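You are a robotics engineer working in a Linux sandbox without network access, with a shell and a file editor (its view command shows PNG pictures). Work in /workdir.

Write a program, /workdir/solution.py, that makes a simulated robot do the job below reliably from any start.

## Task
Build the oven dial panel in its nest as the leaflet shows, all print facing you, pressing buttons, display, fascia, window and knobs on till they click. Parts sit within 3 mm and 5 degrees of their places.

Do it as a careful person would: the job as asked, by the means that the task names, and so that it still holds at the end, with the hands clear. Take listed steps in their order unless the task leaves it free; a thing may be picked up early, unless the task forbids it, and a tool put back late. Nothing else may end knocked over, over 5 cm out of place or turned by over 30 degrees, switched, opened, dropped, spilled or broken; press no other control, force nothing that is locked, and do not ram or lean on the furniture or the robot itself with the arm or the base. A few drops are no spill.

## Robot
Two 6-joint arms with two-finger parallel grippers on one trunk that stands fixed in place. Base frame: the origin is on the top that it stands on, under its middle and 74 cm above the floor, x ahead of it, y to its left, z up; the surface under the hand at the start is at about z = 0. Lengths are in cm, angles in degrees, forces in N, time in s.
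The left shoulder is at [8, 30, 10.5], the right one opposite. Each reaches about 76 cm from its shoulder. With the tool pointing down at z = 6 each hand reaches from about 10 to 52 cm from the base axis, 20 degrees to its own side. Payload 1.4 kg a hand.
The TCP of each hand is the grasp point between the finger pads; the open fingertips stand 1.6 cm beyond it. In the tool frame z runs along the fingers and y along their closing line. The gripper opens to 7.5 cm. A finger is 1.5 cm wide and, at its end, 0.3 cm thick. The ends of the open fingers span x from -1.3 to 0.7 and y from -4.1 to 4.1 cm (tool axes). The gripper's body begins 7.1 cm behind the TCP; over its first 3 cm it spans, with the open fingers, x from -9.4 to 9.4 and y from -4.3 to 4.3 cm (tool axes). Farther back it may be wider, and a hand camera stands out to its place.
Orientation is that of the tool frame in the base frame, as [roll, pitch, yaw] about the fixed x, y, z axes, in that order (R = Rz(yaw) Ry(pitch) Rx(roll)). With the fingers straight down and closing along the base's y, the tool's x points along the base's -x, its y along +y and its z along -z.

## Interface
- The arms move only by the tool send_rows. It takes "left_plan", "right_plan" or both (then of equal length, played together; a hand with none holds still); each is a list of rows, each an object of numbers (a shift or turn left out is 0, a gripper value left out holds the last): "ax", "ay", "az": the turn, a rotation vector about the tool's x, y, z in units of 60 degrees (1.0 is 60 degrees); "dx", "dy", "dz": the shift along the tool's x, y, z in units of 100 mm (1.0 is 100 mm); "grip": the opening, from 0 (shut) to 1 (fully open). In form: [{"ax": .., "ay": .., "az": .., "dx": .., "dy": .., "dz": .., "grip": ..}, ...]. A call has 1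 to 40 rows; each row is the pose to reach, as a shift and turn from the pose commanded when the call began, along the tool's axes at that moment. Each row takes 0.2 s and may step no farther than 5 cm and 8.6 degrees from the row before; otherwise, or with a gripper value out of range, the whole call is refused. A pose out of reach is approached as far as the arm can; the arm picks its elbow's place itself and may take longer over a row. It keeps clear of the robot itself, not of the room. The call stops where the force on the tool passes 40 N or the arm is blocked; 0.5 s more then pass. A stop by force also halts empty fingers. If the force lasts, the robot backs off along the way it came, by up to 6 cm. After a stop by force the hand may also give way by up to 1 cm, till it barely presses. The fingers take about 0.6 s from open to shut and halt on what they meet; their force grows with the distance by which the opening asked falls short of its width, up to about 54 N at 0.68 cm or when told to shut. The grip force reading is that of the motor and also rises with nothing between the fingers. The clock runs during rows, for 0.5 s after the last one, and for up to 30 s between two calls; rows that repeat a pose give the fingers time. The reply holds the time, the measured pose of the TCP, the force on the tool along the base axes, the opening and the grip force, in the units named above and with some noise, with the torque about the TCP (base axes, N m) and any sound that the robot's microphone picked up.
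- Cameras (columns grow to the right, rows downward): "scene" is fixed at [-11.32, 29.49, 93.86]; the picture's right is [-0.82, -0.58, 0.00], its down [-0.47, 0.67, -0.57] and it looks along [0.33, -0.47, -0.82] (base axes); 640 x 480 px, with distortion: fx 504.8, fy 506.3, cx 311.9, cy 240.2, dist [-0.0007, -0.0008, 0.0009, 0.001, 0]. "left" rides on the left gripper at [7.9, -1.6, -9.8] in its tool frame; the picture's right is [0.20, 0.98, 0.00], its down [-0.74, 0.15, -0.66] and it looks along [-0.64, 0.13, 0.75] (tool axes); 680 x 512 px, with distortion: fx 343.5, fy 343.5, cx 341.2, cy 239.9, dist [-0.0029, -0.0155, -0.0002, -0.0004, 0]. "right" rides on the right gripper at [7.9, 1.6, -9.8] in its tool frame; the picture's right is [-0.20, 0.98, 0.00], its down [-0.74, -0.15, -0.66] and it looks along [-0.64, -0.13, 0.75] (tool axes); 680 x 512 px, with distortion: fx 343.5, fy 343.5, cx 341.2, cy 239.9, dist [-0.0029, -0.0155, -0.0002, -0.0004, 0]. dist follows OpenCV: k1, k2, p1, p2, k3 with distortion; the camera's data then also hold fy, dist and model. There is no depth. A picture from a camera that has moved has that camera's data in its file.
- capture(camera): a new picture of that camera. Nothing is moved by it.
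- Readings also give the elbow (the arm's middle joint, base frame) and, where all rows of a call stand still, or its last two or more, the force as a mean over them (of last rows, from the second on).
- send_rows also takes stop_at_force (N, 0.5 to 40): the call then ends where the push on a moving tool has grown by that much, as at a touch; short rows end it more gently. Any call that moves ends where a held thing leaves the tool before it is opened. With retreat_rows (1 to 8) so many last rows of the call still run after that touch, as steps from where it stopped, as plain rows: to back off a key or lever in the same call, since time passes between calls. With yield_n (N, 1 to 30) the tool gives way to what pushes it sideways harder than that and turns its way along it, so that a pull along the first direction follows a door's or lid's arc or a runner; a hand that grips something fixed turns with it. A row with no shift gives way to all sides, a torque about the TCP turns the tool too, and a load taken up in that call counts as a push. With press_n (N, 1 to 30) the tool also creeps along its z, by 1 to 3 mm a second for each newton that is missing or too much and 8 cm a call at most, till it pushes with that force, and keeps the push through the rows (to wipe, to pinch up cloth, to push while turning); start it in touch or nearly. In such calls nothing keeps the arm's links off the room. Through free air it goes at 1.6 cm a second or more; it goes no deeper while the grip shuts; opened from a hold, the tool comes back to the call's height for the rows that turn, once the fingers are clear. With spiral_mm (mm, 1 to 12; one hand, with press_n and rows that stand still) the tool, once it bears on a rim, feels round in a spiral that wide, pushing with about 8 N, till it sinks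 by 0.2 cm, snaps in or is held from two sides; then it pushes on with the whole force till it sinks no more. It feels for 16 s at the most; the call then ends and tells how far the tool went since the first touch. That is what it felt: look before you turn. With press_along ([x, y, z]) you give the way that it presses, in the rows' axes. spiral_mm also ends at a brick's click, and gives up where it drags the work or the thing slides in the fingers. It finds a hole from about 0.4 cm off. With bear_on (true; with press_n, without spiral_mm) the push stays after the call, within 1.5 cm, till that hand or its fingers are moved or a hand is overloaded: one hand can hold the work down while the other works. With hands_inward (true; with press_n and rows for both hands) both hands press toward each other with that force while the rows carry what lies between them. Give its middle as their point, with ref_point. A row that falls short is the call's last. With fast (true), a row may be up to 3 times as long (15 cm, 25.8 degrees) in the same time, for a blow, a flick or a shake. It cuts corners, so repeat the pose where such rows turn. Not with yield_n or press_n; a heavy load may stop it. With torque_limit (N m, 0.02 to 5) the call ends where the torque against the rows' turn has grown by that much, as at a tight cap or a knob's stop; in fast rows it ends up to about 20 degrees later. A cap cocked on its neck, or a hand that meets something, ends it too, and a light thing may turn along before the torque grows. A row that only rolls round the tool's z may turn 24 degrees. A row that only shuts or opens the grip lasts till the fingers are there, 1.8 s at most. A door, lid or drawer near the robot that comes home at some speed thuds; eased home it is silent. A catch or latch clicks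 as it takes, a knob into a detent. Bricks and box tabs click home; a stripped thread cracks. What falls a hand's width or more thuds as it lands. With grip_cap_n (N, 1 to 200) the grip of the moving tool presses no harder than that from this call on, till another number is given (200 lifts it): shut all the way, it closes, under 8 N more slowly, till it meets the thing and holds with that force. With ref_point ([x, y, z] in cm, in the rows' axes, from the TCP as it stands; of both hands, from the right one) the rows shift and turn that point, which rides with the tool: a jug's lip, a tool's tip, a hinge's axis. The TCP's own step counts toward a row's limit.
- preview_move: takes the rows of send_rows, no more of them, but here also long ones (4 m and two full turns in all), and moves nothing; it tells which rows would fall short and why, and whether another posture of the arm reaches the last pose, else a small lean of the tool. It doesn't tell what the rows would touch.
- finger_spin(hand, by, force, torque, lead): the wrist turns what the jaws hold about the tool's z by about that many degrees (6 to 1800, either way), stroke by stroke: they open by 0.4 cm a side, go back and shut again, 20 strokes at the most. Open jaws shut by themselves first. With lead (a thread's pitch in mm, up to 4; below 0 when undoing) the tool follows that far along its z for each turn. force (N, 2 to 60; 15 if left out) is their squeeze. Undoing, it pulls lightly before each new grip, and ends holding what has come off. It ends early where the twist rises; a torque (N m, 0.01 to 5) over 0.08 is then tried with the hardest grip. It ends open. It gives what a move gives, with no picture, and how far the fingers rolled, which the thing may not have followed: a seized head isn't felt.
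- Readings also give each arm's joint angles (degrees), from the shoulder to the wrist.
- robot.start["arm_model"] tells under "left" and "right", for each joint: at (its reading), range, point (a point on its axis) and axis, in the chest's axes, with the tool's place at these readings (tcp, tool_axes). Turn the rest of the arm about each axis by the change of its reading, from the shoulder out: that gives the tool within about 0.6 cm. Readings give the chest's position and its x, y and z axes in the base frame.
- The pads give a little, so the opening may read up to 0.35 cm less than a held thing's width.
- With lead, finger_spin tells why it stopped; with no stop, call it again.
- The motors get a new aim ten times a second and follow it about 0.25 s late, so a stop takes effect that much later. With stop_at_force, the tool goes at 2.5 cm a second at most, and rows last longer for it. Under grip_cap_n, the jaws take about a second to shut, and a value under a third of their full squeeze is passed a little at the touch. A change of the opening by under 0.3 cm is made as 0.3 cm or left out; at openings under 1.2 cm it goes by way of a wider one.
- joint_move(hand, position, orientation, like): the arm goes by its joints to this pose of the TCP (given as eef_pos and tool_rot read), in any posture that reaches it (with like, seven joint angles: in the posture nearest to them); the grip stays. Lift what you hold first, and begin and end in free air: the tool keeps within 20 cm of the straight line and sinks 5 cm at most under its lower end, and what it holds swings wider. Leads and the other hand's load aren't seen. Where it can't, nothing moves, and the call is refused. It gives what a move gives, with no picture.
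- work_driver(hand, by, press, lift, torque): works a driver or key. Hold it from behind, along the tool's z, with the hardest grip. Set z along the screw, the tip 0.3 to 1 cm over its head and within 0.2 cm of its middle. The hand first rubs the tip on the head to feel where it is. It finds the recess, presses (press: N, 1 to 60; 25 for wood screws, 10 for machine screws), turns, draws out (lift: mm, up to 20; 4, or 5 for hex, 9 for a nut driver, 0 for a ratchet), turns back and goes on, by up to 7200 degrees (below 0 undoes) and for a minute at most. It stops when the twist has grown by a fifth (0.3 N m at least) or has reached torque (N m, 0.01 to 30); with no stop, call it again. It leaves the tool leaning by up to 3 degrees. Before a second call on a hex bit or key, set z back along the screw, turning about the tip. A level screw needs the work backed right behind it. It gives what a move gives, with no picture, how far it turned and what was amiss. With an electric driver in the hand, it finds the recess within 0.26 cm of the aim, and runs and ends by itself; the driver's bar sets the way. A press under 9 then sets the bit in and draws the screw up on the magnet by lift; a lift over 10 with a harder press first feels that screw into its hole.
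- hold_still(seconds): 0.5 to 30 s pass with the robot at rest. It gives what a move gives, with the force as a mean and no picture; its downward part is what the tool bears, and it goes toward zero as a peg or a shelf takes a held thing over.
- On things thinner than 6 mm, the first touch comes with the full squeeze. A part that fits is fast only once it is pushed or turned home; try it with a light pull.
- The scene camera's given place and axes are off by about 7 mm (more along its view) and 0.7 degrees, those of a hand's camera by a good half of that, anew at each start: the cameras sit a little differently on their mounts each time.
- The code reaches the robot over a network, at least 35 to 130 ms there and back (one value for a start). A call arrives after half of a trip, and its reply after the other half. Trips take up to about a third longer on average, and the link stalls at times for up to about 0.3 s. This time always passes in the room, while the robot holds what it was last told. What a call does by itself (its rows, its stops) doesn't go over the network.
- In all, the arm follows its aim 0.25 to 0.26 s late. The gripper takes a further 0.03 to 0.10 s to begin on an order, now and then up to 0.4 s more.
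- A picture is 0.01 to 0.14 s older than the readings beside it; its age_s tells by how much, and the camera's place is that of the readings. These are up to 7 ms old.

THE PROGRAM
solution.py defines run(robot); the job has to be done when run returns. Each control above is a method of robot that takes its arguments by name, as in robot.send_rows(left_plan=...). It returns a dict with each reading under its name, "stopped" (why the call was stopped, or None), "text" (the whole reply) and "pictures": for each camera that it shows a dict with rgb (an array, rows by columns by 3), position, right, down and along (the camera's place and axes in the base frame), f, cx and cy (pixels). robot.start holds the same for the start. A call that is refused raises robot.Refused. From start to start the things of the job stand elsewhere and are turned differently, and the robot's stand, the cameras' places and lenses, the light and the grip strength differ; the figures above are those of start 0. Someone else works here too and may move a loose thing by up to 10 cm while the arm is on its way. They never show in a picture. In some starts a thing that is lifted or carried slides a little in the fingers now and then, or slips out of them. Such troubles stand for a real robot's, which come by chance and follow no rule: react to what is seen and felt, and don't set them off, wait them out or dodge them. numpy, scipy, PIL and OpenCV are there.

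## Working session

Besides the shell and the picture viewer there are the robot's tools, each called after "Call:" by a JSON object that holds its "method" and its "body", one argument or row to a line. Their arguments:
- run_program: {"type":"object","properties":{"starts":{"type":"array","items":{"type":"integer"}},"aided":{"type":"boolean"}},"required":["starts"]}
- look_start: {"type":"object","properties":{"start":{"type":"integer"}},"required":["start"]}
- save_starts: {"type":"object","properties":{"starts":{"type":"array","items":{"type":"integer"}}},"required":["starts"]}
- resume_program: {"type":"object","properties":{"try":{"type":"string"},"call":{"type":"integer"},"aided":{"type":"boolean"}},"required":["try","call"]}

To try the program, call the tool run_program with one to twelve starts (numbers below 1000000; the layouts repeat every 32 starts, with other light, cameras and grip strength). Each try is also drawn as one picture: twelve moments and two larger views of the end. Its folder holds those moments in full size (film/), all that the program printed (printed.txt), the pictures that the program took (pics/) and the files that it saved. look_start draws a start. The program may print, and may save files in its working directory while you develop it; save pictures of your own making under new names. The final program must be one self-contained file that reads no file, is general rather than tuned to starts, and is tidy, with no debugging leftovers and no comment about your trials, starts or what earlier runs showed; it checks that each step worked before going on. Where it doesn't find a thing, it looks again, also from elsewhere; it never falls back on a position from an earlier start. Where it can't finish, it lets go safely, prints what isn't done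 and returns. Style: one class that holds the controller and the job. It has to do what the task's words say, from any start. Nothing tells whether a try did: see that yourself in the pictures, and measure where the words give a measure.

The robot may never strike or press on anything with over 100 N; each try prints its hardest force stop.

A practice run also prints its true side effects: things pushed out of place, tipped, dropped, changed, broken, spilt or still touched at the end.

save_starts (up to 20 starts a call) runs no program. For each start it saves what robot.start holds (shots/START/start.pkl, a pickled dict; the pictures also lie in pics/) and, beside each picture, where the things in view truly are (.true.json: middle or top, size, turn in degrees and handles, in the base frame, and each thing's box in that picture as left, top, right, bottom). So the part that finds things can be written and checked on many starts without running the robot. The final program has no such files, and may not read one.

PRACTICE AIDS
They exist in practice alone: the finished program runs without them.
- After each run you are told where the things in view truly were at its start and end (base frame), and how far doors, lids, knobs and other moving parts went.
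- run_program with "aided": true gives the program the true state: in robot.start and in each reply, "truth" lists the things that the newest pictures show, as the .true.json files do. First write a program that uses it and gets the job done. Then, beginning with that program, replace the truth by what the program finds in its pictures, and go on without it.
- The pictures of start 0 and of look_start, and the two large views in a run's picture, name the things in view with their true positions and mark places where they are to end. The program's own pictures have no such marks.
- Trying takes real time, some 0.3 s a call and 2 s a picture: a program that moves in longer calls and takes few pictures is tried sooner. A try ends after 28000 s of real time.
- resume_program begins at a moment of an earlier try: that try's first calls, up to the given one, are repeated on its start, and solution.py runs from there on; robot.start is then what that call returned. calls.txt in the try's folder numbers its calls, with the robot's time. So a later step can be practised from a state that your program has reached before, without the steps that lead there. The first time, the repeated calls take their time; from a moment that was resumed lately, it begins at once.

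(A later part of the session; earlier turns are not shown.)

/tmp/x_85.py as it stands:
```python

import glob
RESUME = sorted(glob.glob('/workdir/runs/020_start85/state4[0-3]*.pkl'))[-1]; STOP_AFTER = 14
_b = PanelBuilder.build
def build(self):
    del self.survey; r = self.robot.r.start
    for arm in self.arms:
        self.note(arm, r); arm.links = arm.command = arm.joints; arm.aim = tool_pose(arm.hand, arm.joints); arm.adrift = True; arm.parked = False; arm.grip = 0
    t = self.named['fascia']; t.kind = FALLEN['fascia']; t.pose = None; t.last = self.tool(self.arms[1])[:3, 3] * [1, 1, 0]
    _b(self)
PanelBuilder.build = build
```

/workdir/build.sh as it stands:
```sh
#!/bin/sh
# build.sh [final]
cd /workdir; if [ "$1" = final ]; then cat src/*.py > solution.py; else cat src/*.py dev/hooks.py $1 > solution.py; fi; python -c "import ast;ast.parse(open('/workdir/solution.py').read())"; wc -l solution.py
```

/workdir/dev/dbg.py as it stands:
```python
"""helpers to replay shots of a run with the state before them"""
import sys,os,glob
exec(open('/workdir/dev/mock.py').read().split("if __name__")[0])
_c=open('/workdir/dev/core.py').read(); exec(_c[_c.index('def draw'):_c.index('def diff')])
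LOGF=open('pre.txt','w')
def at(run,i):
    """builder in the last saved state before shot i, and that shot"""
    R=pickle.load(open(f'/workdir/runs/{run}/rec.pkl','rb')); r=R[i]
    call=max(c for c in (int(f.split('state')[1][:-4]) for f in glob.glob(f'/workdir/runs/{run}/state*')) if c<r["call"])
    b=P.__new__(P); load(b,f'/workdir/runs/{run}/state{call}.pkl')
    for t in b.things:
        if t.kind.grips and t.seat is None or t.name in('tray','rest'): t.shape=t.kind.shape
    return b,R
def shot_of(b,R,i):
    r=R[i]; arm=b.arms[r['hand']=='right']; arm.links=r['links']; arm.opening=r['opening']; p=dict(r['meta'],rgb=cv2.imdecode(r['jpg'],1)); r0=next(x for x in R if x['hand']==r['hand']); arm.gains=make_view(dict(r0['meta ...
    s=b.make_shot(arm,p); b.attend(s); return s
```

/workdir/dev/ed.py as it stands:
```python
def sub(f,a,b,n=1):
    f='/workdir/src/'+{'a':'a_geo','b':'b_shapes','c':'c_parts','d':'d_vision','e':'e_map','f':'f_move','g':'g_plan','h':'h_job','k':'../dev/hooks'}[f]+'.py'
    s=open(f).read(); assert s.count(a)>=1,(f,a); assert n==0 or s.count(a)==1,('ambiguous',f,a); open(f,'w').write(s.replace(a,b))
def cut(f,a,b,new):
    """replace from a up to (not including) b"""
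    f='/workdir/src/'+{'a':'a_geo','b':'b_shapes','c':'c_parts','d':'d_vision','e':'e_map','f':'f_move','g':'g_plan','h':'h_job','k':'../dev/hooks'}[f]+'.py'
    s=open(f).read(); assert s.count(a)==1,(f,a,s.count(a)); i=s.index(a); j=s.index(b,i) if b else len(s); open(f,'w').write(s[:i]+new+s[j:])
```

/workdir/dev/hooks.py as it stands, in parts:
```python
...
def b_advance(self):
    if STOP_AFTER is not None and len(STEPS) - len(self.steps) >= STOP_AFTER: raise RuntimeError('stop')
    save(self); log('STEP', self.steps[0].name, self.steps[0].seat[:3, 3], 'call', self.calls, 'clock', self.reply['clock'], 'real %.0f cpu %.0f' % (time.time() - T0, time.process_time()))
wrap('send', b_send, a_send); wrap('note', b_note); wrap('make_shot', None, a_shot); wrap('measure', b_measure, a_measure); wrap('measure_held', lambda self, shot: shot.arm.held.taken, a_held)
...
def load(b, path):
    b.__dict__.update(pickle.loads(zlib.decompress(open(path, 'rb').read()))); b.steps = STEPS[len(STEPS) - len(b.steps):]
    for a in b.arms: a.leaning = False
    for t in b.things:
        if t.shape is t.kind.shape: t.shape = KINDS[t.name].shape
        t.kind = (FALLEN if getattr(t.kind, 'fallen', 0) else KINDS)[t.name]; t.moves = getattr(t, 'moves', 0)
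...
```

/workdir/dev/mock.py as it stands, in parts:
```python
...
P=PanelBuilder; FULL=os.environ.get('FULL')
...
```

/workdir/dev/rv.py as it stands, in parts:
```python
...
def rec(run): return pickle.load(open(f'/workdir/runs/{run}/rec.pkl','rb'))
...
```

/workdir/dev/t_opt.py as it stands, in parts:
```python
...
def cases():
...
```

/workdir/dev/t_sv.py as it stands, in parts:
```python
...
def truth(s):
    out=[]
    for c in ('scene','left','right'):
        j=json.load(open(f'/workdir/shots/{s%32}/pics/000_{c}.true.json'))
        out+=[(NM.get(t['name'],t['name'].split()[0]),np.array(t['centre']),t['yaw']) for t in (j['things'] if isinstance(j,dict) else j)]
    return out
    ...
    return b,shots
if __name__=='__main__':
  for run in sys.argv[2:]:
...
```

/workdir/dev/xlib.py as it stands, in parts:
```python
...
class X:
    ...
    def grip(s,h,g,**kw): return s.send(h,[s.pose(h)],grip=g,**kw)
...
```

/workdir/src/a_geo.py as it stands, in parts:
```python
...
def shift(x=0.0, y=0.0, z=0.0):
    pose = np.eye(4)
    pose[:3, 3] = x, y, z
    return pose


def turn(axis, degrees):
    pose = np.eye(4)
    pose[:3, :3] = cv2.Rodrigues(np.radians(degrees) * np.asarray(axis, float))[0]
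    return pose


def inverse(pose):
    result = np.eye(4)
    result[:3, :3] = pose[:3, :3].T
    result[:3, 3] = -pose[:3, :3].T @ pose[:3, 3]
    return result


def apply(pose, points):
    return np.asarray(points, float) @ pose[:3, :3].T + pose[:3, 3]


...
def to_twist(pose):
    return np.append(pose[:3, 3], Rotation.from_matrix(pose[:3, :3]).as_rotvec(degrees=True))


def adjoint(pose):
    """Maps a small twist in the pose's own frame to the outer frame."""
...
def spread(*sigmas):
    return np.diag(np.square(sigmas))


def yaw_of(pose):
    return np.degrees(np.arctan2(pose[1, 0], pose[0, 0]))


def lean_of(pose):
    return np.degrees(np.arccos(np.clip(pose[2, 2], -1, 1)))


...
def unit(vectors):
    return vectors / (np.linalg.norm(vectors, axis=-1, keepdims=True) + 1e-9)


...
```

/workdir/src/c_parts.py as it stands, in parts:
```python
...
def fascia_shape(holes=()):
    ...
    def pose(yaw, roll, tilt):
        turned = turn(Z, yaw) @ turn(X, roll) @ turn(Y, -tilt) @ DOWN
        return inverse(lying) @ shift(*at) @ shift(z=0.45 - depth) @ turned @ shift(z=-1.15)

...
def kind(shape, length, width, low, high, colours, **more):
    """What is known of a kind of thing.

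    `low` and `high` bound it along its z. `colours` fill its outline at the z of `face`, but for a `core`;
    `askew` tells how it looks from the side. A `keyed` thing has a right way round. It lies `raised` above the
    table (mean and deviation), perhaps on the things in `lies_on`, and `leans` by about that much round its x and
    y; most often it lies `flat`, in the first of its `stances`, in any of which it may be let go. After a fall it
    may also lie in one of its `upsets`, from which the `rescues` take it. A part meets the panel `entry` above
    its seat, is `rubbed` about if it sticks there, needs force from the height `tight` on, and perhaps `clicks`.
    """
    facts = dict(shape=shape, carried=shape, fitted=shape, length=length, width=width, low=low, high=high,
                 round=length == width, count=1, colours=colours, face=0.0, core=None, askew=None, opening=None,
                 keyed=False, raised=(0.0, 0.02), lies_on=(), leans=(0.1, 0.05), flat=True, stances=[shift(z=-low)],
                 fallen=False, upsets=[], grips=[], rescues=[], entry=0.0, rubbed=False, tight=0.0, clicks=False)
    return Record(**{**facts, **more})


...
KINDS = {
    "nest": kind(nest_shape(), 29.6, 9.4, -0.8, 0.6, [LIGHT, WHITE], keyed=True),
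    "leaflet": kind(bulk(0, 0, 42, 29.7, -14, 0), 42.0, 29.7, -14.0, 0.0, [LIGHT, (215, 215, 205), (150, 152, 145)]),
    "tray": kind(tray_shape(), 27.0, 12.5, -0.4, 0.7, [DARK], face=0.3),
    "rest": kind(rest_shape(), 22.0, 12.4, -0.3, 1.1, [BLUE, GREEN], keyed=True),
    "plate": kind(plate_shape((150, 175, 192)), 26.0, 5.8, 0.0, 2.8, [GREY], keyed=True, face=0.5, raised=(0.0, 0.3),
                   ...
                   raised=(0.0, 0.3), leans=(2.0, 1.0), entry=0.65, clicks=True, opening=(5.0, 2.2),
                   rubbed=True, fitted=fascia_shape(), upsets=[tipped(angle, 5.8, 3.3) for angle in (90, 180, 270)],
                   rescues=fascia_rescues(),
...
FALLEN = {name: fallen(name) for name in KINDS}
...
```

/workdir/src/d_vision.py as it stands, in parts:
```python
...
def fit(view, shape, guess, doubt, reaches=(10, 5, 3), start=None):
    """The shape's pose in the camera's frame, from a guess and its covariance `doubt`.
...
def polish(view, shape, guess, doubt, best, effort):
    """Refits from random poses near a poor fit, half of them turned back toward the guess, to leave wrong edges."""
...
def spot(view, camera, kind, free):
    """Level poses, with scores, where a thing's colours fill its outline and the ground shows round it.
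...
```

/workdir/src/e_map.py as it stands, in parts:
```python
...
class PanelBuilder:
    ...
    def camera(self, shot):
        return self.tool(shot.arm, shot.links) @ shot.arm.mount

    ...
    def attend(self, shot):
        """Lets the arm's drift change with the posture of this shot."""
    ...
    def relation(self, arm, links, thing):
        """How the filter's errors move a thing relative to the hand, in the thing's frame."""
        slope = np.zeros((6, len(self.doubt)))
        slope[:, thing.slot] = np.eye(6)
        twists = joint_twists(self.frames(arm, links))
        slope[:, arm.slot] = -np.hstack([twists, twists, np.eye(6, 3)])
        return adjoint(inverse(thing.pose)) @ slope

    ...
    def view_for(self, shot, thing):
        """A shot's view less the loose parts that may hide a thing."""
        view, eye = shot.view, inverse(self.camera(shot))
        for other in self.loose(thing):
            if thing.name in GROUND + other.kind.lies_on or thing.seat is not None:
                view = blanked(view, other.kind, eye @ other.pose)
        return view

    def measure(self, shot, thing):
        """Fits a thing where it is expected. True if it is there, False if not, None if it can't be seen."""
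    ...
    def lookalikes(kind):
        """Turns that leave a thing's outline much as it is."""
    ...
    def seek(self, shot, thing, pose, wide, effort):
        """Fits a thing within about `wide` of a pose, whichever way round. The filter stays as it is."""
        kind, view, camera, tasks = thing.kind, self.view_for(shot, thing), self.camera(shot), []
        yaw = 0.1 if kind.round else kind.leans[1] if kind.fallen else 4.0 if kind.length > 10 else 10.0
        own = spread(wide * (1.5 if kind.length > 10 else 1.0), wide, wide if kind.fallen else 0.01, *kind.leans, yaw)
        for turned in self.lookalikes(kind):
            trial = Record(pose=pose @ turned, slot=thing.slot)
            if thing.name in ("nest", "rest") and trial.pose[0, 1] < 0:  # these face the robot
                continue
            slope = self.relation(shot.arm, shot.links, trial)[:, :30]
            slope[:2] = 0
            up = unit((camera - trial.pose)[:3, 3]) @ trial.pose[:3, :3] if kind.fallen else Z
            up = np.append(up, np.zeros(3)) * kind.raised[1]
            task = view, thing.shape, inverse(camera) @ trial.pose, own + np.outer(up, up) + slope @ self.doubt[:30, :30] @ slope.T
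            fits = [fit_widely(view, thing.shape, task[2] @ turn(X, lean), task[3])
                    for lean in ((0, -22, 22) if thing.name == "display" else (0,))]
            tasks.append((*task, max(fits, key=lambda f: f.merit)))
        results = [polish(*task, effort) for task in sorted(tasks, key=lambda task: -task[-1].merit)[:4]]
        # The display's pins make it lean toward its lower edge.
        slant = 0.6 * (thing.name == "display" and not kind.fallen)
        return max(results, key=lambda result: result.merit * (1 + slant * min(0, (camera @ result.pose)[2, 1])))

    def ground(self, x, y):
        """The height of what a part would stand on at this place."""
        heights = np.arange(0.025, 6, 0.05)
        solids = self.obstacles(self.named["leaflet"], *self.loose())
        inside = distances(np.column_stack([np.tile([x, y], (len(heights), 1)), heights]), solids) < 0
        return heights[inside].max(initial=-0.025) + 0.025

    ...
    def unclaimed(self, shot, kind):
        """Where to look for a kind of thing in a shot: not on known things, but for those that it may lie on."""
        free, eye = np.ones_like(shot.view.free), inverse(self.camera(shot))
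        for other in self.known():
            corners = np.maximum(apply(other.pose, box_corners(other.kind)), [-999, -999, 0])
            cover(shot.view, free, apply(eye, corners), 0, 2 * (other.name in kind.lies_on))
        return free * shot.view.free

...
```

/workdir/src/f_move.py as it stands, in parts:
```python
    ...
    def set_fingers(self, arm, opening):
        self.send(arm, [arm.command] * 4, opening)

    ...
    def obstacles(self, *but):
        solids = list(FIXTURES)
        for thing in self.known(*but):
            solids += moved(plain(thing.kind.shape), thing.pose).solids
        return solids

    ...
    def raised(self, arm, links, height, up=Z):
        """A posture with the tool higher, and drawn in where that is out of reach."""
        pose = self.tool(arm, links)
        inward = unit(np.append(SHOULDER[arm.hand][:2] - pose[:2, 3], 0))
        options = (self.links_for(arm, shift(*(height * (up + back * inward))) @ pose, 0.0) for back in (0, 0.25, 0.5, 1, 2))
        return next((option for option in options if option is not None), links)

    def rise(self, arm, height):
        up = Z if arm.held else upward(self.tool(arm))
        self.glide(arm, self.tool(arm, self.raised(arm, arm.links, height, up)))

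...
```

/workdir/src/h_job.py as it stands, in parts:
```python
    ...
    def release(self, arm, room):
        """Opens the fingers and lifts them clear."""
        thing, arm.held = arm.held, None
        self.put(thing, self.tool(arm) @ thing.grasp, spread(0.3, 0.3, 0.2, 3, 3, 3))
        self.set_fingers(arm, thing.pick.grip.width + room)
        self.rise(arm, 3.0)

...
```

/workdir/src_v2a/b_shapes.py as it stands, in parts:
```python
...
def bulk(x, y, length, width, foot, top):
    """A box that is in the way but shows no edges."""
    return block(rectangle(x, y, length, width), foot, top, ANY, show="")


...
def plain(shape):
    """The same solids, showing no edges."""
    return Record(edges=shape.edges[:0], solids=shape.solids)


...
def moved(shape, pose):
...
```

View /workdir/view/a.png

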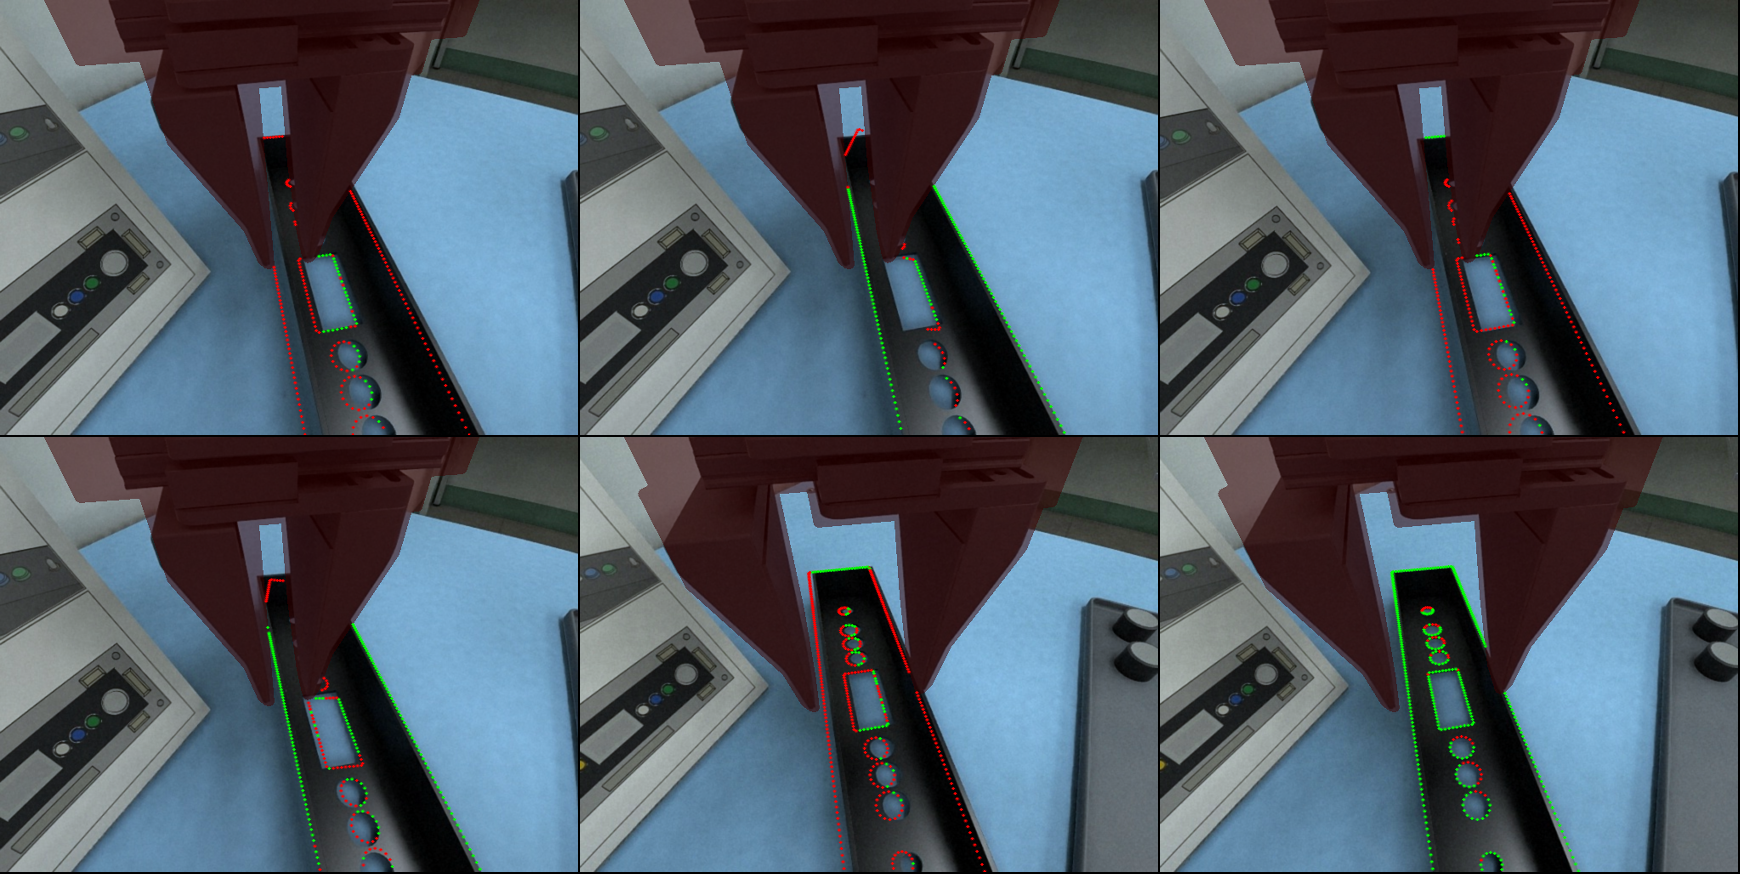

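```bash
cd /workdir/dev && cat > /tmp/e2.py <<'EOF'
from ed import *
cut('e','''        kind, view, camera, tasks = thing.kind, self.view_for(shot, thing), self.camera(shot), []''','''            fits = [fit_widely''','''        kind, view, camera, tasks = thing.kind, self.view_for(shot, thing), self.camera(shot), []
        for turned, leans in product(self.lookalikes(kind), sorted({kind.leans, KINDS[thing.name].leans})):
            trial = Record(pose=pose @ turned, slot=thing.slot)
            if thing.name in ("nest", "rest") and trial.pose[0, 1] < 0:  # these face the robot
                continue
            slope = self.relation(shot.arm, shot.links, trial)[:, :30]
            slope[:2] = 0
            up = np.append(unit((camera - trial.pose)[:3, 3]) @ trial.pose[:3, :3] if kind.fallen else Z, np.zeros(3))
            lever = adjoint(inverse(trial.pose) @ shift(*trial.pose[:3, 3]) @ turn(Z, yaw_of(trial.pose)))
            yaw = 0.1 if kind.round and abs(trial.pose[2, 2]) > 0.5 else 4.0 if kind.length > 10 else 10.0
            doubt = (lever @ spread(wide * (1.5 if kind.length > 10 else 1.0), wide, 0.01, *leans, yaw) @ lever.T
                     + np.outer(up, up) * kind.raised[1] ** 2 + slope @ self.doubt[:30, :30] @ slope.T)
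            task = view, thing.shape, inverse(camera) @ trial.pose, doubt
''')
sub('c','facts = dict(shape=shape, carried=shape, fitted=shape,','facts = dict(shape=shape, carried=shape, fitted=shape, body=shape,')
sub('c','rubbed=True, fitted=fascia_shape(),','rubbed=True, fitted=fascia_shape(), body=bulk(0, 0, 26, 5.8, -3.3, 0),')
sub('f','moved(plain(thing.kind.shape), thing.pose)','moved(plain(thing.kind.body), thing.pose)')
sub('h','''        self.set_fingers(arm, thing.pick.grip.width + room)
        self.rise(arm, 3.0)''','''        self.set_fingers(arm, thing.pick.grip.width + room)
        self.rise(arm, 5.0 if thing.kind.fallen else 3.0)''')
EOF
PYTHONPATH=. python /tmp/e2.py; cd ..; ./build.sh; cd dev; cat > /tmp/d2.py <<'EOF'
exec(open('dbg.py').read())
ims=[]
for i in (23,51,79):
    b,R=at('025_start85',i); s=shot_of(b,R,i); t=b.named['fascia']
    for n in ('nest','tray','rest'): b.measure(s,b.named[n])
    t0=time.time(); r=b.seek(s,t,t.pose,.6,240); print(i,r.share,r.merit,to_twist(inverse(t.pose)@b.camera(s)@r.pose),time.time()-t0)
EOF
export OMP_NUM_THREADS=1; python /tmp/d2.py
```

```text
1887 solution.py
23 0.8031877583407465 134.18299963087415 [ -0.04  -0.     0.11  -0.67   3.97 179.89] 7.737882852554321
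51 0.6870470423560967 100.07113134297515 [  0.11  -0.28  -0.36   1.39   0.26 179.75] 9.157668590545654
79 0.6937990648511312 102.52907132870878 [ 0.22 -0.34 -0.3  -0.18  1.04 -0.16] 8.355803489685059
```

```bash
cd /workdir/dev && cat > /tmp/e2.py <<'EOF'
from ed import *
cut('e','''        results = [polish(*task, effort)''','''    def ground(''','''
        def appeal(result):
            found = camera @ result.pose
            if kind.fallen:  # with its print out of view, it is taken to point the way it was thought to
                return result.merit * (1 + 0.05 * found[:3, 0] @ pose[:3, 0])
            slant = 0.6 * (thing.name == "display")  # its pins make it lean toward its lower edge
            return result.merit * (1 + slant * min(0, found[2, 1]))

        return max((polish(*task, effort) for task in sorted(tasks, key=lambda task: -appeal(task[-1]))[:4]), key=appeal)

''')
EOF
PYTHONPATH=. python /tmp/e2.py; cd ..; ./build.sh /tmp/x_85.py
```

```text
1903 solution.py
```

Call:
{"method": "resume_program", "body": {
  "try": "020_start85",
  "call": 442
}}

```text
start 85: the program ran to its end; ended at 1514 s after 226 calls; force stops 0; side effects: none; picture: runs/026_start85/film.png
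truly, at the start (base frame, cm): grey back plate middle [14.7, -4.4, 1.4], turned -94.0 degrees; dial board middle [37.2, 4.1, 3.1], turned -96.0 degrees; brass spacer middle [20.3, -48.6, 1.3], turned -85.0 degrees; brass spacer middle [20.6, -52.4, 1.3], turned -85.0 degrees; brass spacer middle [20.9, -56.2, 1.3], turned -85.0 degrees; brass spacer middle [21.2, -60.0, 1.3], turned -85.0 degrees; red button middle [16.1, -61.0, 1.3], turned -85.0 degrees; orange button middle [15.1, -49.0, 1.3], turned -85.0 degrees; yellow button middle [16.8, -69.0, 1.3], turned -85.0 degrees; white button middle [15.7, -57.0, 1.3], turned -85.0 degrees; blue button middle [16.4, -65.0, 1.3], turned -85.0 degrees; green button middle [15.4, -53.0, 1.3], turned -85.0 degrees; silver-topped knob middle [21.6, -64.0, 1.3], turned -85.0 degrees; silver-topped knob middle [22.0, -68.7, 1.3], turned -85.0 degrees; digit display middle [51.0, 17.7, 0.6], turned -54.0 degrees; black fascia middle [35.7, -61.9, 1.7], turned 115.0 degrees
truly, at the end (base frame, cm): grey back plate middle [28.5, -25.5, 2.2], turned -90.0 degrees; dial board middle [28.5, -25.5, 4.6], turned -90.0 degrees; brass spacer middle [27.1, -15.5, 2.0], turned -24.0 degrees; red button middle [28.6, -17.8, 4.4], turned -10.0 degrees; orange button middle [28.6, -19.6, 4.4], turned 64.0 degrees; white button middle [28.5, -29.6, 4.4], turned -10.0 degrees; blue button middle [28.5, -31.4, 4.4], turned -99.0 degrees; green button middle [28.5, -33.2, 4.4], turned -101.0 degrees; silver-topped knob middle [21.6, -64.0, 1.3], turned -85.0 degrees; silver-topped knob middle [22.0, -68.7, 1.3], turned -85.0 degrees; digit display middle [28.5, -25.5, 3.8], turned -89.0 degrees; black fascia middle [27.1, -31.7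, 4.9], turned -99.0 degrees; display window middle [44.8, 4.1, 1.4], turned -88.0 degrees; leaflet middle [53.9, -25.8, 13.3], turned -87.0 degrees; pink parts rack middle [30.0, 67.5, 0.8], turned -90.0 degrees; board rest middle [40.8, 8.4, 0.7], turned -88.0 degrees
FAILED RuntimeError('hitches') 4 left
H:there is no way to take the fascia; H:there is no way to take the fascia; H:there is no way to take the fascia; H:the fascia isn't where it was
```

```bash
cd /workdir && cut -c1-230 runs/026_start85/log.txt | grep -v "^      #.* nest\|^      #.* board" | head -70; cd dev; python -c "
import pickle;R=pickle.load(open('/workdir/runs/026_start85/rec.pkl','rb'));print([(i,r['call']) for i,r in enumerate(R) if any(f[0]=='fascia' for f in r['fits'])])"
```

```text
SURVEY call 431 shot 0
    resync [-0.07  0.01 -0.   -0.    0.02  0.07]
    resync [-0.1  -0.3   0.1  -0.03  0.03 -0.05]
  leaflet 51.9,-25.7,-87 c141 s0; tray 18.3,-58.8,95 c78 s86; rest 40.7,8.5,-88 c86 s92; fascia 1.6,-0.1,123 c41 s62; window 44.8,4.2,92 c81 s88; knob 21.4,-64.2,-0 c63 s70; knob 21.9,-68.6,-0 c73 s77
STEP fascia [0.  0.  4.1] call 492 clock 944.7 real 349 cpu 165
HITCH there is no way to take the fascia call 492 shot 24 in build>advance>plan
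SURVEY call 492 shot 24
  leaflet 51.9,-25.7,-87 c141 s0; tray 18.1,-58.8,95 c78 s84; rest 40.6,8.3,-88 c86 s91; fascia 1.4,-1.5,127 c41 s66; window 44.6,4.0,92 c81 s91; knob 21.4,-64.0,-0 c63 s72; knob 21.5,-68.5,0 c63 s70
STEP fascia [0.  0.  4.1] call 545 clock 1122.1 real 677 cpu 311
HITCH there is no way to take the fascia call 545 shot 47 in build>advance>plan
SURVEY call 545 shot 47
  leaflet 51.9,-25.7,-87 c141 s0; tray 18.2,-58.7,95 c78 s83; rest 40.7,8.3,-88 c85 s91; fascia 1.4,-2.5,119 c45 s69; window 44.7,3.9,92 c81 s91; knob 21.3,-63.9,-0 c65 s72; knob 21.9,-68.5,-0 c71 s79
STEP fascia [0.  0.  4.1] call 601 clock 1305.6 real 1018 cpu 459
HITCH there is no way to take the fascia call 601 shot 71 in build>advance>plan
SURVEY call 601 shot 71
  leaflet 51.9,-25.7,-87 c141 s0; tray 18.5,-58.6,95 c77 s85; rest 40.8,8.3,-88 c86 s91; fascia 29.1,-24.0,81 c39 s97; window 44.8,3.9,92 c81 s92; knob 21.3,-63.9,-0 c63 s70; knob 21.5,-68.3,0 c63 s68
STEP fascia [0.  0.  4.1] call 654 clock 1477.5 real 1354 cpu 607
  take fascia [ 29.09 -23.97   4.36] right tilt 20 w 3.3 ONTO cost 1.0 q [ -7.   9. 117.  76.  31. -88.] call 654
      last seek s0.34 n167
HITCH the fascia isn't where it was call 657 shot 95 in build>advance>take>examine
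                      ~^^^^^^^^^^^^^^^
  File "solution.py", line 1569, in take
    self.examine(arm, thing)
    ~~~~~~~~~~~~^^^^^^^^^^^^
  File "solution.py", line 1555, in examine
    raise Hitch("the %s isn't where it was" % thing.name)
<run_path>.Hitch: the fascia isn't where it was

During handling of the above exception, another exception occurred:

Traceback (most recent call last):
  File "solution.py", line 1888, in run
    try: b.build()
         ~~~~~~~^^
  File "solution.py", line 1902, in build
    _b(self)
    ~~^^^^^^
  File "solution.py", line 1771, in build
    self.hitched(hitch)  # DEV
    ~~~~~~~~~~~~^^^^^^^
  File "solution.py", line 1842, in hitched
    if len([n for n in NOTES if n.startswith('H:')]) >= MAX_HITCHES: raise RuntimeError('hitches')
                                                                     ^^^^^^^^^^^^^^^^^^^^^^^^^^^^^
RuntimeError: hitches

END calls 657 real 1404 cpu 622
[(23, 492), (46, 545), (70, 601), (93, 654)]
```

```bash
cd /workdir/dev && python - <<'EOF'
import pickle,numpy as np
R=pickle.load(open('/workdir/runs/026_start85/rec.pkl','rb'))
for i in list(range(10,24))+list(range(81,95)):
    c=R[i]['cam']; p=c[:3,3]-c[:3,2]*c[2,3]/c[2,2]; print(i,R[i]['hand'][0],p[:2].round(),end='; ')
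EOF
python rv.py 026_start85 "6:raw;7:raw;23:fascia:0,0,680,512;93:fascia:0,0,680,512;94:raw;93:raw" 0.85
```

```text
10 r [ 35. -67.]; 11 l [15. 66.]; 12 l [29. 60.]; 13 l [39. 47.]; 14 l [44. 32.]; 15 l [41. 16.]; 16 l [32.  3.]; 17 r [ 13. -68.]; 18 r [ 28. -61.]; 19 r [ 39. -49.]; 20 r [ 44. -33.]; 21 r [ 41. -16.]; 22 r [32. -2.]; 23 r [ 27. -12.]; 81 l [15. 66.]; 82 l [29. 60.]; 83 l [40. 47.]; 84 l [44. 32.]; 85 l [41. 16.]; 86 l [32.  3.]; 87 r [ 13. -67.]; 88 r [ 28. -61.]; 89 r [ 39. -48.]; 90 r [ 44. -33.]; 91 r [ 41. -17.]; 92 r [32. -3.]; 93 r [ 30. -19.]; 94 r [ 23. -22.]; 
```

View /workdir/view/a.png

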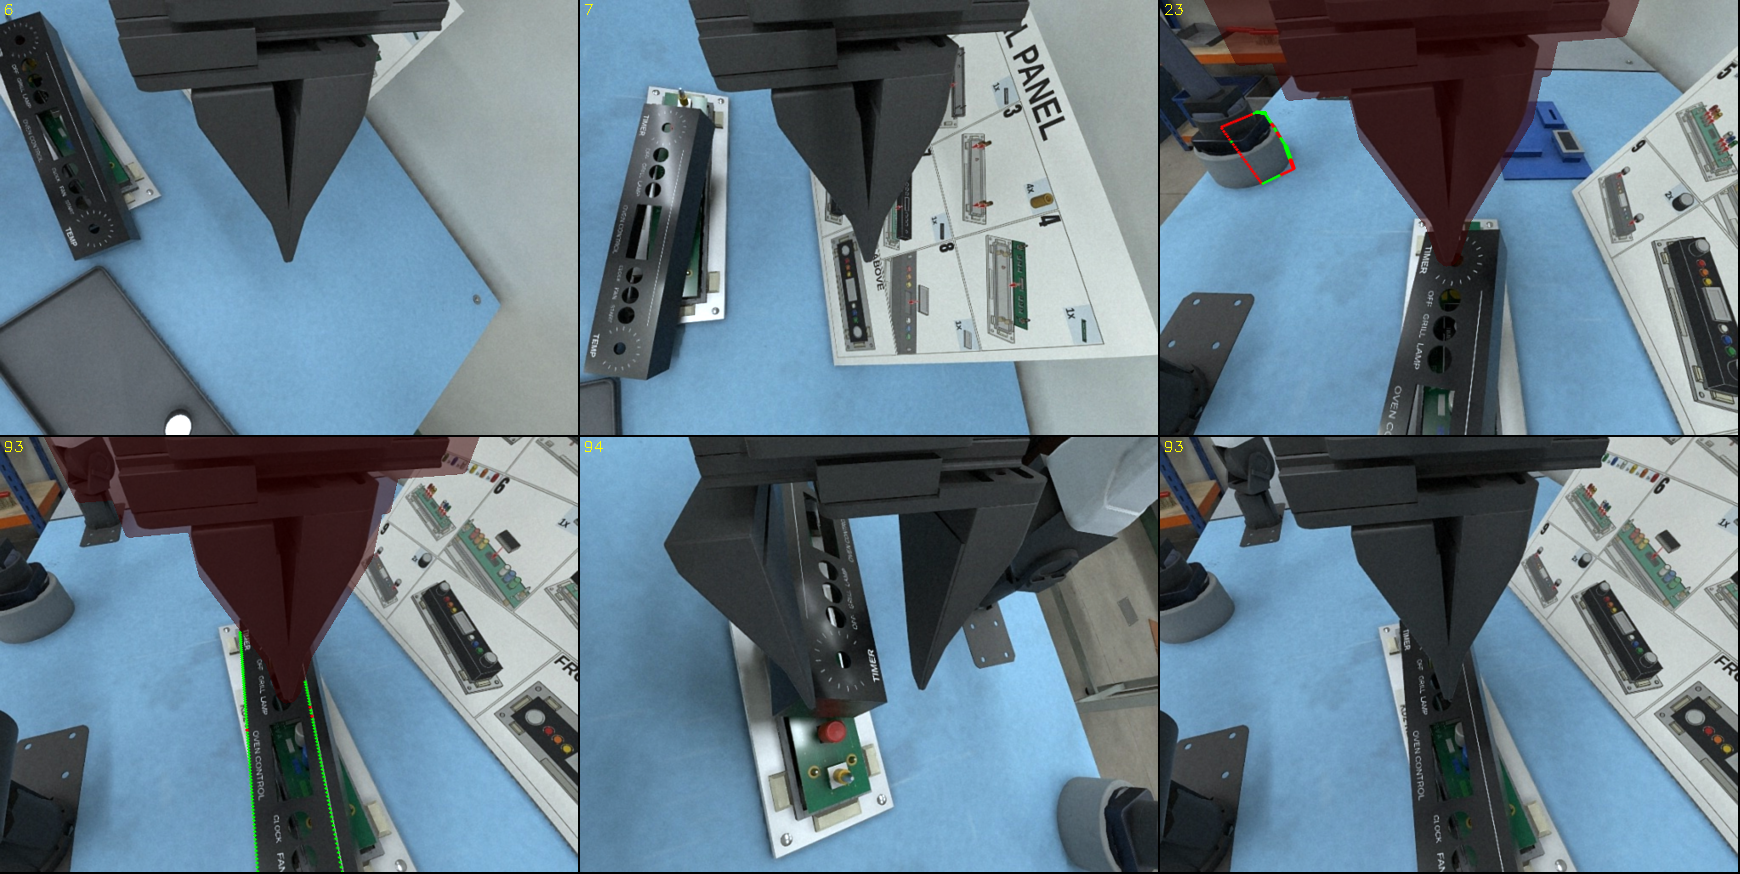

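```bash
cd /workdir && ./build.sh && for r in 024_start86 024_start87 024_start93; do grep -A2 "slipped" runs/$r/log.txt | grep -v "^--" | cut -c1-60 | tr '\n' '|'; echo; grep -A3 "slipped" runs/$r/log.txt | grep "^STEP" | cut -c1-60; done; for s in 5 10 15 16; do grep "^DROP \(plate\|fascia\|board\)\|^TRUE.*\(plate\|fascia\|board\)" runs/023_start$s/log.txt | cut -c1-150; ls runs/023_start$s/state*; done
```

```text
1892 solution.py
HITCH the plate slipped out of the fingers call 94 shot 32 i|SURVEY call 94 shot 32|    resync [-0.    1.27 -0.06  0.07 -0.03  0.11]|
HITCH the fascia slipped out of the fingers call 445 shot 10|SURVEY call 445 shot 103|    resync [ 0.   -0.81  0.89 -0.66 -0.04 -0.02]|HITCH the fascia slipped out of the fingers call 491 shot 11|SURVEY call 491 shot 117|    resync [-0.07  1.04 -0.77  0.39  0.03  0.07]|
HITCH the fascia slipped out of the fingers call 654 shot 16|ening)|    ~~~~~~~~~^^^^^^^^^^^^^^^^^^^^^^^^^^^^^^^^|    raise Hitch("the %s slipped out of the fingers" % thing.|<run_path>.Hitch: the fascia slipped out of the fingers||During handling of the above exception, another exception oc|
DROP board [43.93 34.79  8.7 ] lean 10 8 25
DROP plate [25.68 17.64  5.61] lean 0 8 20
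DROP fascia [ 42.82 -35.21  15.25] lean 1 13 39
TRUE 69 {'name': 'grey back plate', 'centre': [24.9, 17.1, 1.6], 'size': [26.0, 5.8, 2.8], 'yaw': 113.0, 'tilt': 1, 'foot_top_z': [0.0, 3.2]}
TRUE 70 {'name': 'dial board', 'centre': [45.5, 33.2, 1.7], 'size': [24.8, 4.6, 3.3], 'yaw': -73.0, 'tilt': 0, 'foot_top_z': [0.0, 3.3]}
TRUE 84 {'name': 'black fascia', 'centre': [43.1, -36.8, 1.7], 'size': [26.0, 5.8, 3.3], 'yaw': -74.0, 'tilt': 0, 'foot_top_z': [0.0, 3.3]}
runs/023_start5/state252.pkl
DROP board [39.72 22.79  9.37] lean 4 10 19
DROP plate [27.69 19.78  8.02] lean 2 10 30
DROP fascia [ 42.07 -43.23  10.89] lean 1 8 29
TRUE 67 {'name': 'grey back plate', 'centre': [26.1, 18.0, 2.1], 'size': [26.0, 5.8, 2.8], 'yaw': -79.0, 'tilt': 14, 'foot_top_z': [0.0, 4.1]}
TRUE 68 {'name': 'dial board', 'centre': [39.0, 21.1, 2.7], 'size': [24.8, 4.6, 3.3], 'yaw': -58.0, 'tilt': 5, 'foot_top_z': [0.0, 5.4]}
TRUE 81 {'name': 'black fascia', 'centre': [42.3, -45.6, 1.7], 'size': [26.0, 5.8, 3.3], 'yaw': -93.0, 'tilt': 0, 'foot_top_z': [0.0, 3.3]}
runs/023_start10/state224.pkl
DROP board [34.34 46.1   8.34] lean 1 4 33
DROP plate [21.9  49.7   4.75] lean 1 6 29
DROP fascia [ 47.32 -20.08  11.25] lean 1 9 27
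TRUE 69 {'name': 'grey back plate', 'centre': [21.2, 50.2, 2.2], 'size': [26.0, 5.8, 2.8], 'yaw': 41.0, 'tilt': 4, 'foot_top_z': [0.0, 4.5]}
TRUE 70 {'name': 'dial board', 'centre': [33.5, 47.7, 3.1], 'size': [24.8, 4.6, 3.3], 'yaw': -92.0, 'tilt': 0, 'foot_top_z': [1.4, 4.7]}
TRUE 84 {'name': 'black fascia', 'centre': [46.6, -21.8, 1.7], 'size': [26.0, 5.8, 3.3], 'yaw': 114.0, 'tilt': 0, 'foot_top_z': [0.0, 3.3]}
runs/023_start15/state250.pkl
DROP board [23.05 48.43  7.42] lean 0 8 38
DROP plate [32.96 41.78  8.65] lean 0 13 28
DROP fascia [ 44.85 -19.77  11.47] lean 0 10 40
TRUE 70 {'name': 'grey back plate', 'centre': [32.2, 45.1, 3.2], 'size': [26.0, 5.8, 2.8], 'yaw': -116.0, 'tilt': 18, 'foot_top_z': [0.4, 6.0]}
TRUE 71 {'name': 'dial board', 'centre': [20.8, 50.6, 1.7], 'size': [24.8, 4.6, 3.3], 'yaw': -88.0, 'tilt': 0, 'foot_top_z': [0.0, 3.3]}
TRUE 85 {'name': 'black fascia', 'centre': [44.9, -18.6, 1.7], 'size': [26.0, 5.8, 3.3], 'yaw': 136.0, 'tilt': 0, 'foot_top_z': [0.0, 3.3]}
runs/023_start16/state259.pkl
```

```bash
cd /workdir/dev && cat > t_fall.py <<'EOF'
"""fallen finder on recorded sweeps: python t_fall.py idx..."""
exec(open('/workdir/dev/dbg.py').read())
CASES=[('026_start85',0,'fascia',(27.1,-31.7,4.9,-99)),('026_start85',24,'fascia',(27.1,-31.7,4.9,-99)),('025_start85',0,'fascia',(37.3,-38.7,1.7,71)),('025_start85',28,'fascia',(38.2,-50.4,1.7,133)),
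 ('024_start86',32,'plate',None),('024_start87',103,'fascia',None),('024_start87',117,'fascia',None)]
for s in (5,10,15,16):
    n0,TR=pickle.load(open(f'/workdir/runs/023_start{s}/truth.pkl','rb')); T={}
    for tr in TR:
        for x in (tr if isinstance(tr,list) else tr['things']): T[x['name']]=x
    CASES+=[(f'023_start{s}',n0,n,(*T[k]['centre'],T[k]['yaw'],T[k]['tilt'])) for n,k in (('plate','grey back plate'),('board','dial board'),('fascia','black fascia'))]
if os.path.exists('/workdir/dev/cases.py'): exec(open('/workdir/dev/cases.py').read())
def setup(k,n=10):
    run,i,name,tr=CASES[k]; R=pickle.load(open(f'/workdir/runs/{run}/rec.pkl','rb')); calls=sorted(int(f.split('state')[1][:-4]) for f in glob.glob(f'/workdir/runs/{run}/state*'))
    b=P.__new__(P); load(b,f'/workdir/runs/{run}/state{next(c for c in calls if c>=R[i+n-1]["call"])}.pkl'); b.surveying=True; b.refuted=[]
    shots=[shot_of(b,R,j) for j in range(i,i+n)]; t=b.named[name]; old=t.pose; t.pose=None; t.kind=FALLEN[name]
    for s in shots: b.attend(s); b.measure(s,b.nest)
    if tr is None: tr=(*apply(old,[0,0,(t.kind.low+t.kind.high)/2]),yaw_of(old),lean_of(old))
    return b,shots,t,tr
def show(t,p): return '%s yaw %.0f lean %.0f'%(apply(p,[0,0,(t.kind.low+t.kind.high)/2]).round(1),yaw_of(p),lean_of(p))
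if __name__=='__main__':
  for k in map(int,sys.argv[1:]):
    b,shots,t,tr=setup(k); t0=time.process_time(); print(k,CASES[k][:3],np.round(tr,1)); kind=t.kind
    spots=[(c,p,s) for s in shots for c,p in spot(s.view,b.camera(s),kind,b.unclaimed(s,kind))]
    for c,p,s in sorted(spots,key=lambda s:-s[0])[:8]:
        r=b.seek(s,t,p,.3+kind.length/20,30); pose=b.camera(s)@r.pose
        doubt=np.linalg.inv(r.information/4+np.linalg.inv(spread(2,2,2,15,15,15)))+spread(.3,.3,.3,1,1,1)
        F=[fit(b.view_for(o,t),t.shape,inverse(b.camera(o))@pose,doubt,(8,5,3)) for o in shots]; F=[f for f in F if f.share>0]
        print('    c%.2f'%c,p[:2,3].round(),'#%d s%.2f m%.0f'%(shots.index(s),r.share,r.merit),show(t,pose),'| total m%.0f s%.2f'%(sum(f.merit for f in F),sum(f.count for f in F)/sum(f.count/f.share for f in F)),len(F))
    print('    cpu %.0f'%(time.process_time()-t0),flush=True)
EOF
export OMP_NUM_THREADS=1 OPENBLAS_NUM_THREADS=1; (python t_fall.py 0 2 4 6 > /tmp/o1.txt 2>&1 & python t_fall.py 1 3 5 7 10 16 > /tmp/o2.txt 2>&1; wait); cat /tmp/o1.txt /tmp/o2.txt
```

```text
0 ('026_start85', 0, 'fascia') [ 27.1 -31.7   4.9 -99. ]
Traceback (most recent call last):
  File "/workdir/dev/t_fall.py", line 27, in <module>
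    print('    c%.2f'%c,p[:2,3].round(),'#%d s%.2f m%.0f'%(shots.index(s),r.share,r.merit),show(t,pose),'| total m%.0f s%.2f'%(sum(f.merit for f in F),sum(f.count for f in F)/sum(f.count/f.share for f in F)),len(F))
                                                           ~~~~~~~~~~~^^^
ValueError: The truth value of an array with more than one element is ambiguous. Use a.any() or a.all()
1 ('026_start85', 24, 'fascia') [ 27.1 -31.7   4.9 -99. ]
Traceback (most recent call last):
  File "/workdir/dev/t_fall.py", line 27, in <module>
    print('    c%.2f'%c,p[:2,3].round(),'#%d s%.2f m%.0f'%(shots.index(s),r.share,r.merit),show(t,pose),'| total m%.0f s%.2f'%(sum(f.merit for f in F),sum(f.count for f in F)/sum(f.count/f.share for f in F)),len(F))
                                                           ~~~~~~~~~~~^^^
ValueError: The truth value of an array with more than one element is ambiguous. Use a.any() or a.all()
```

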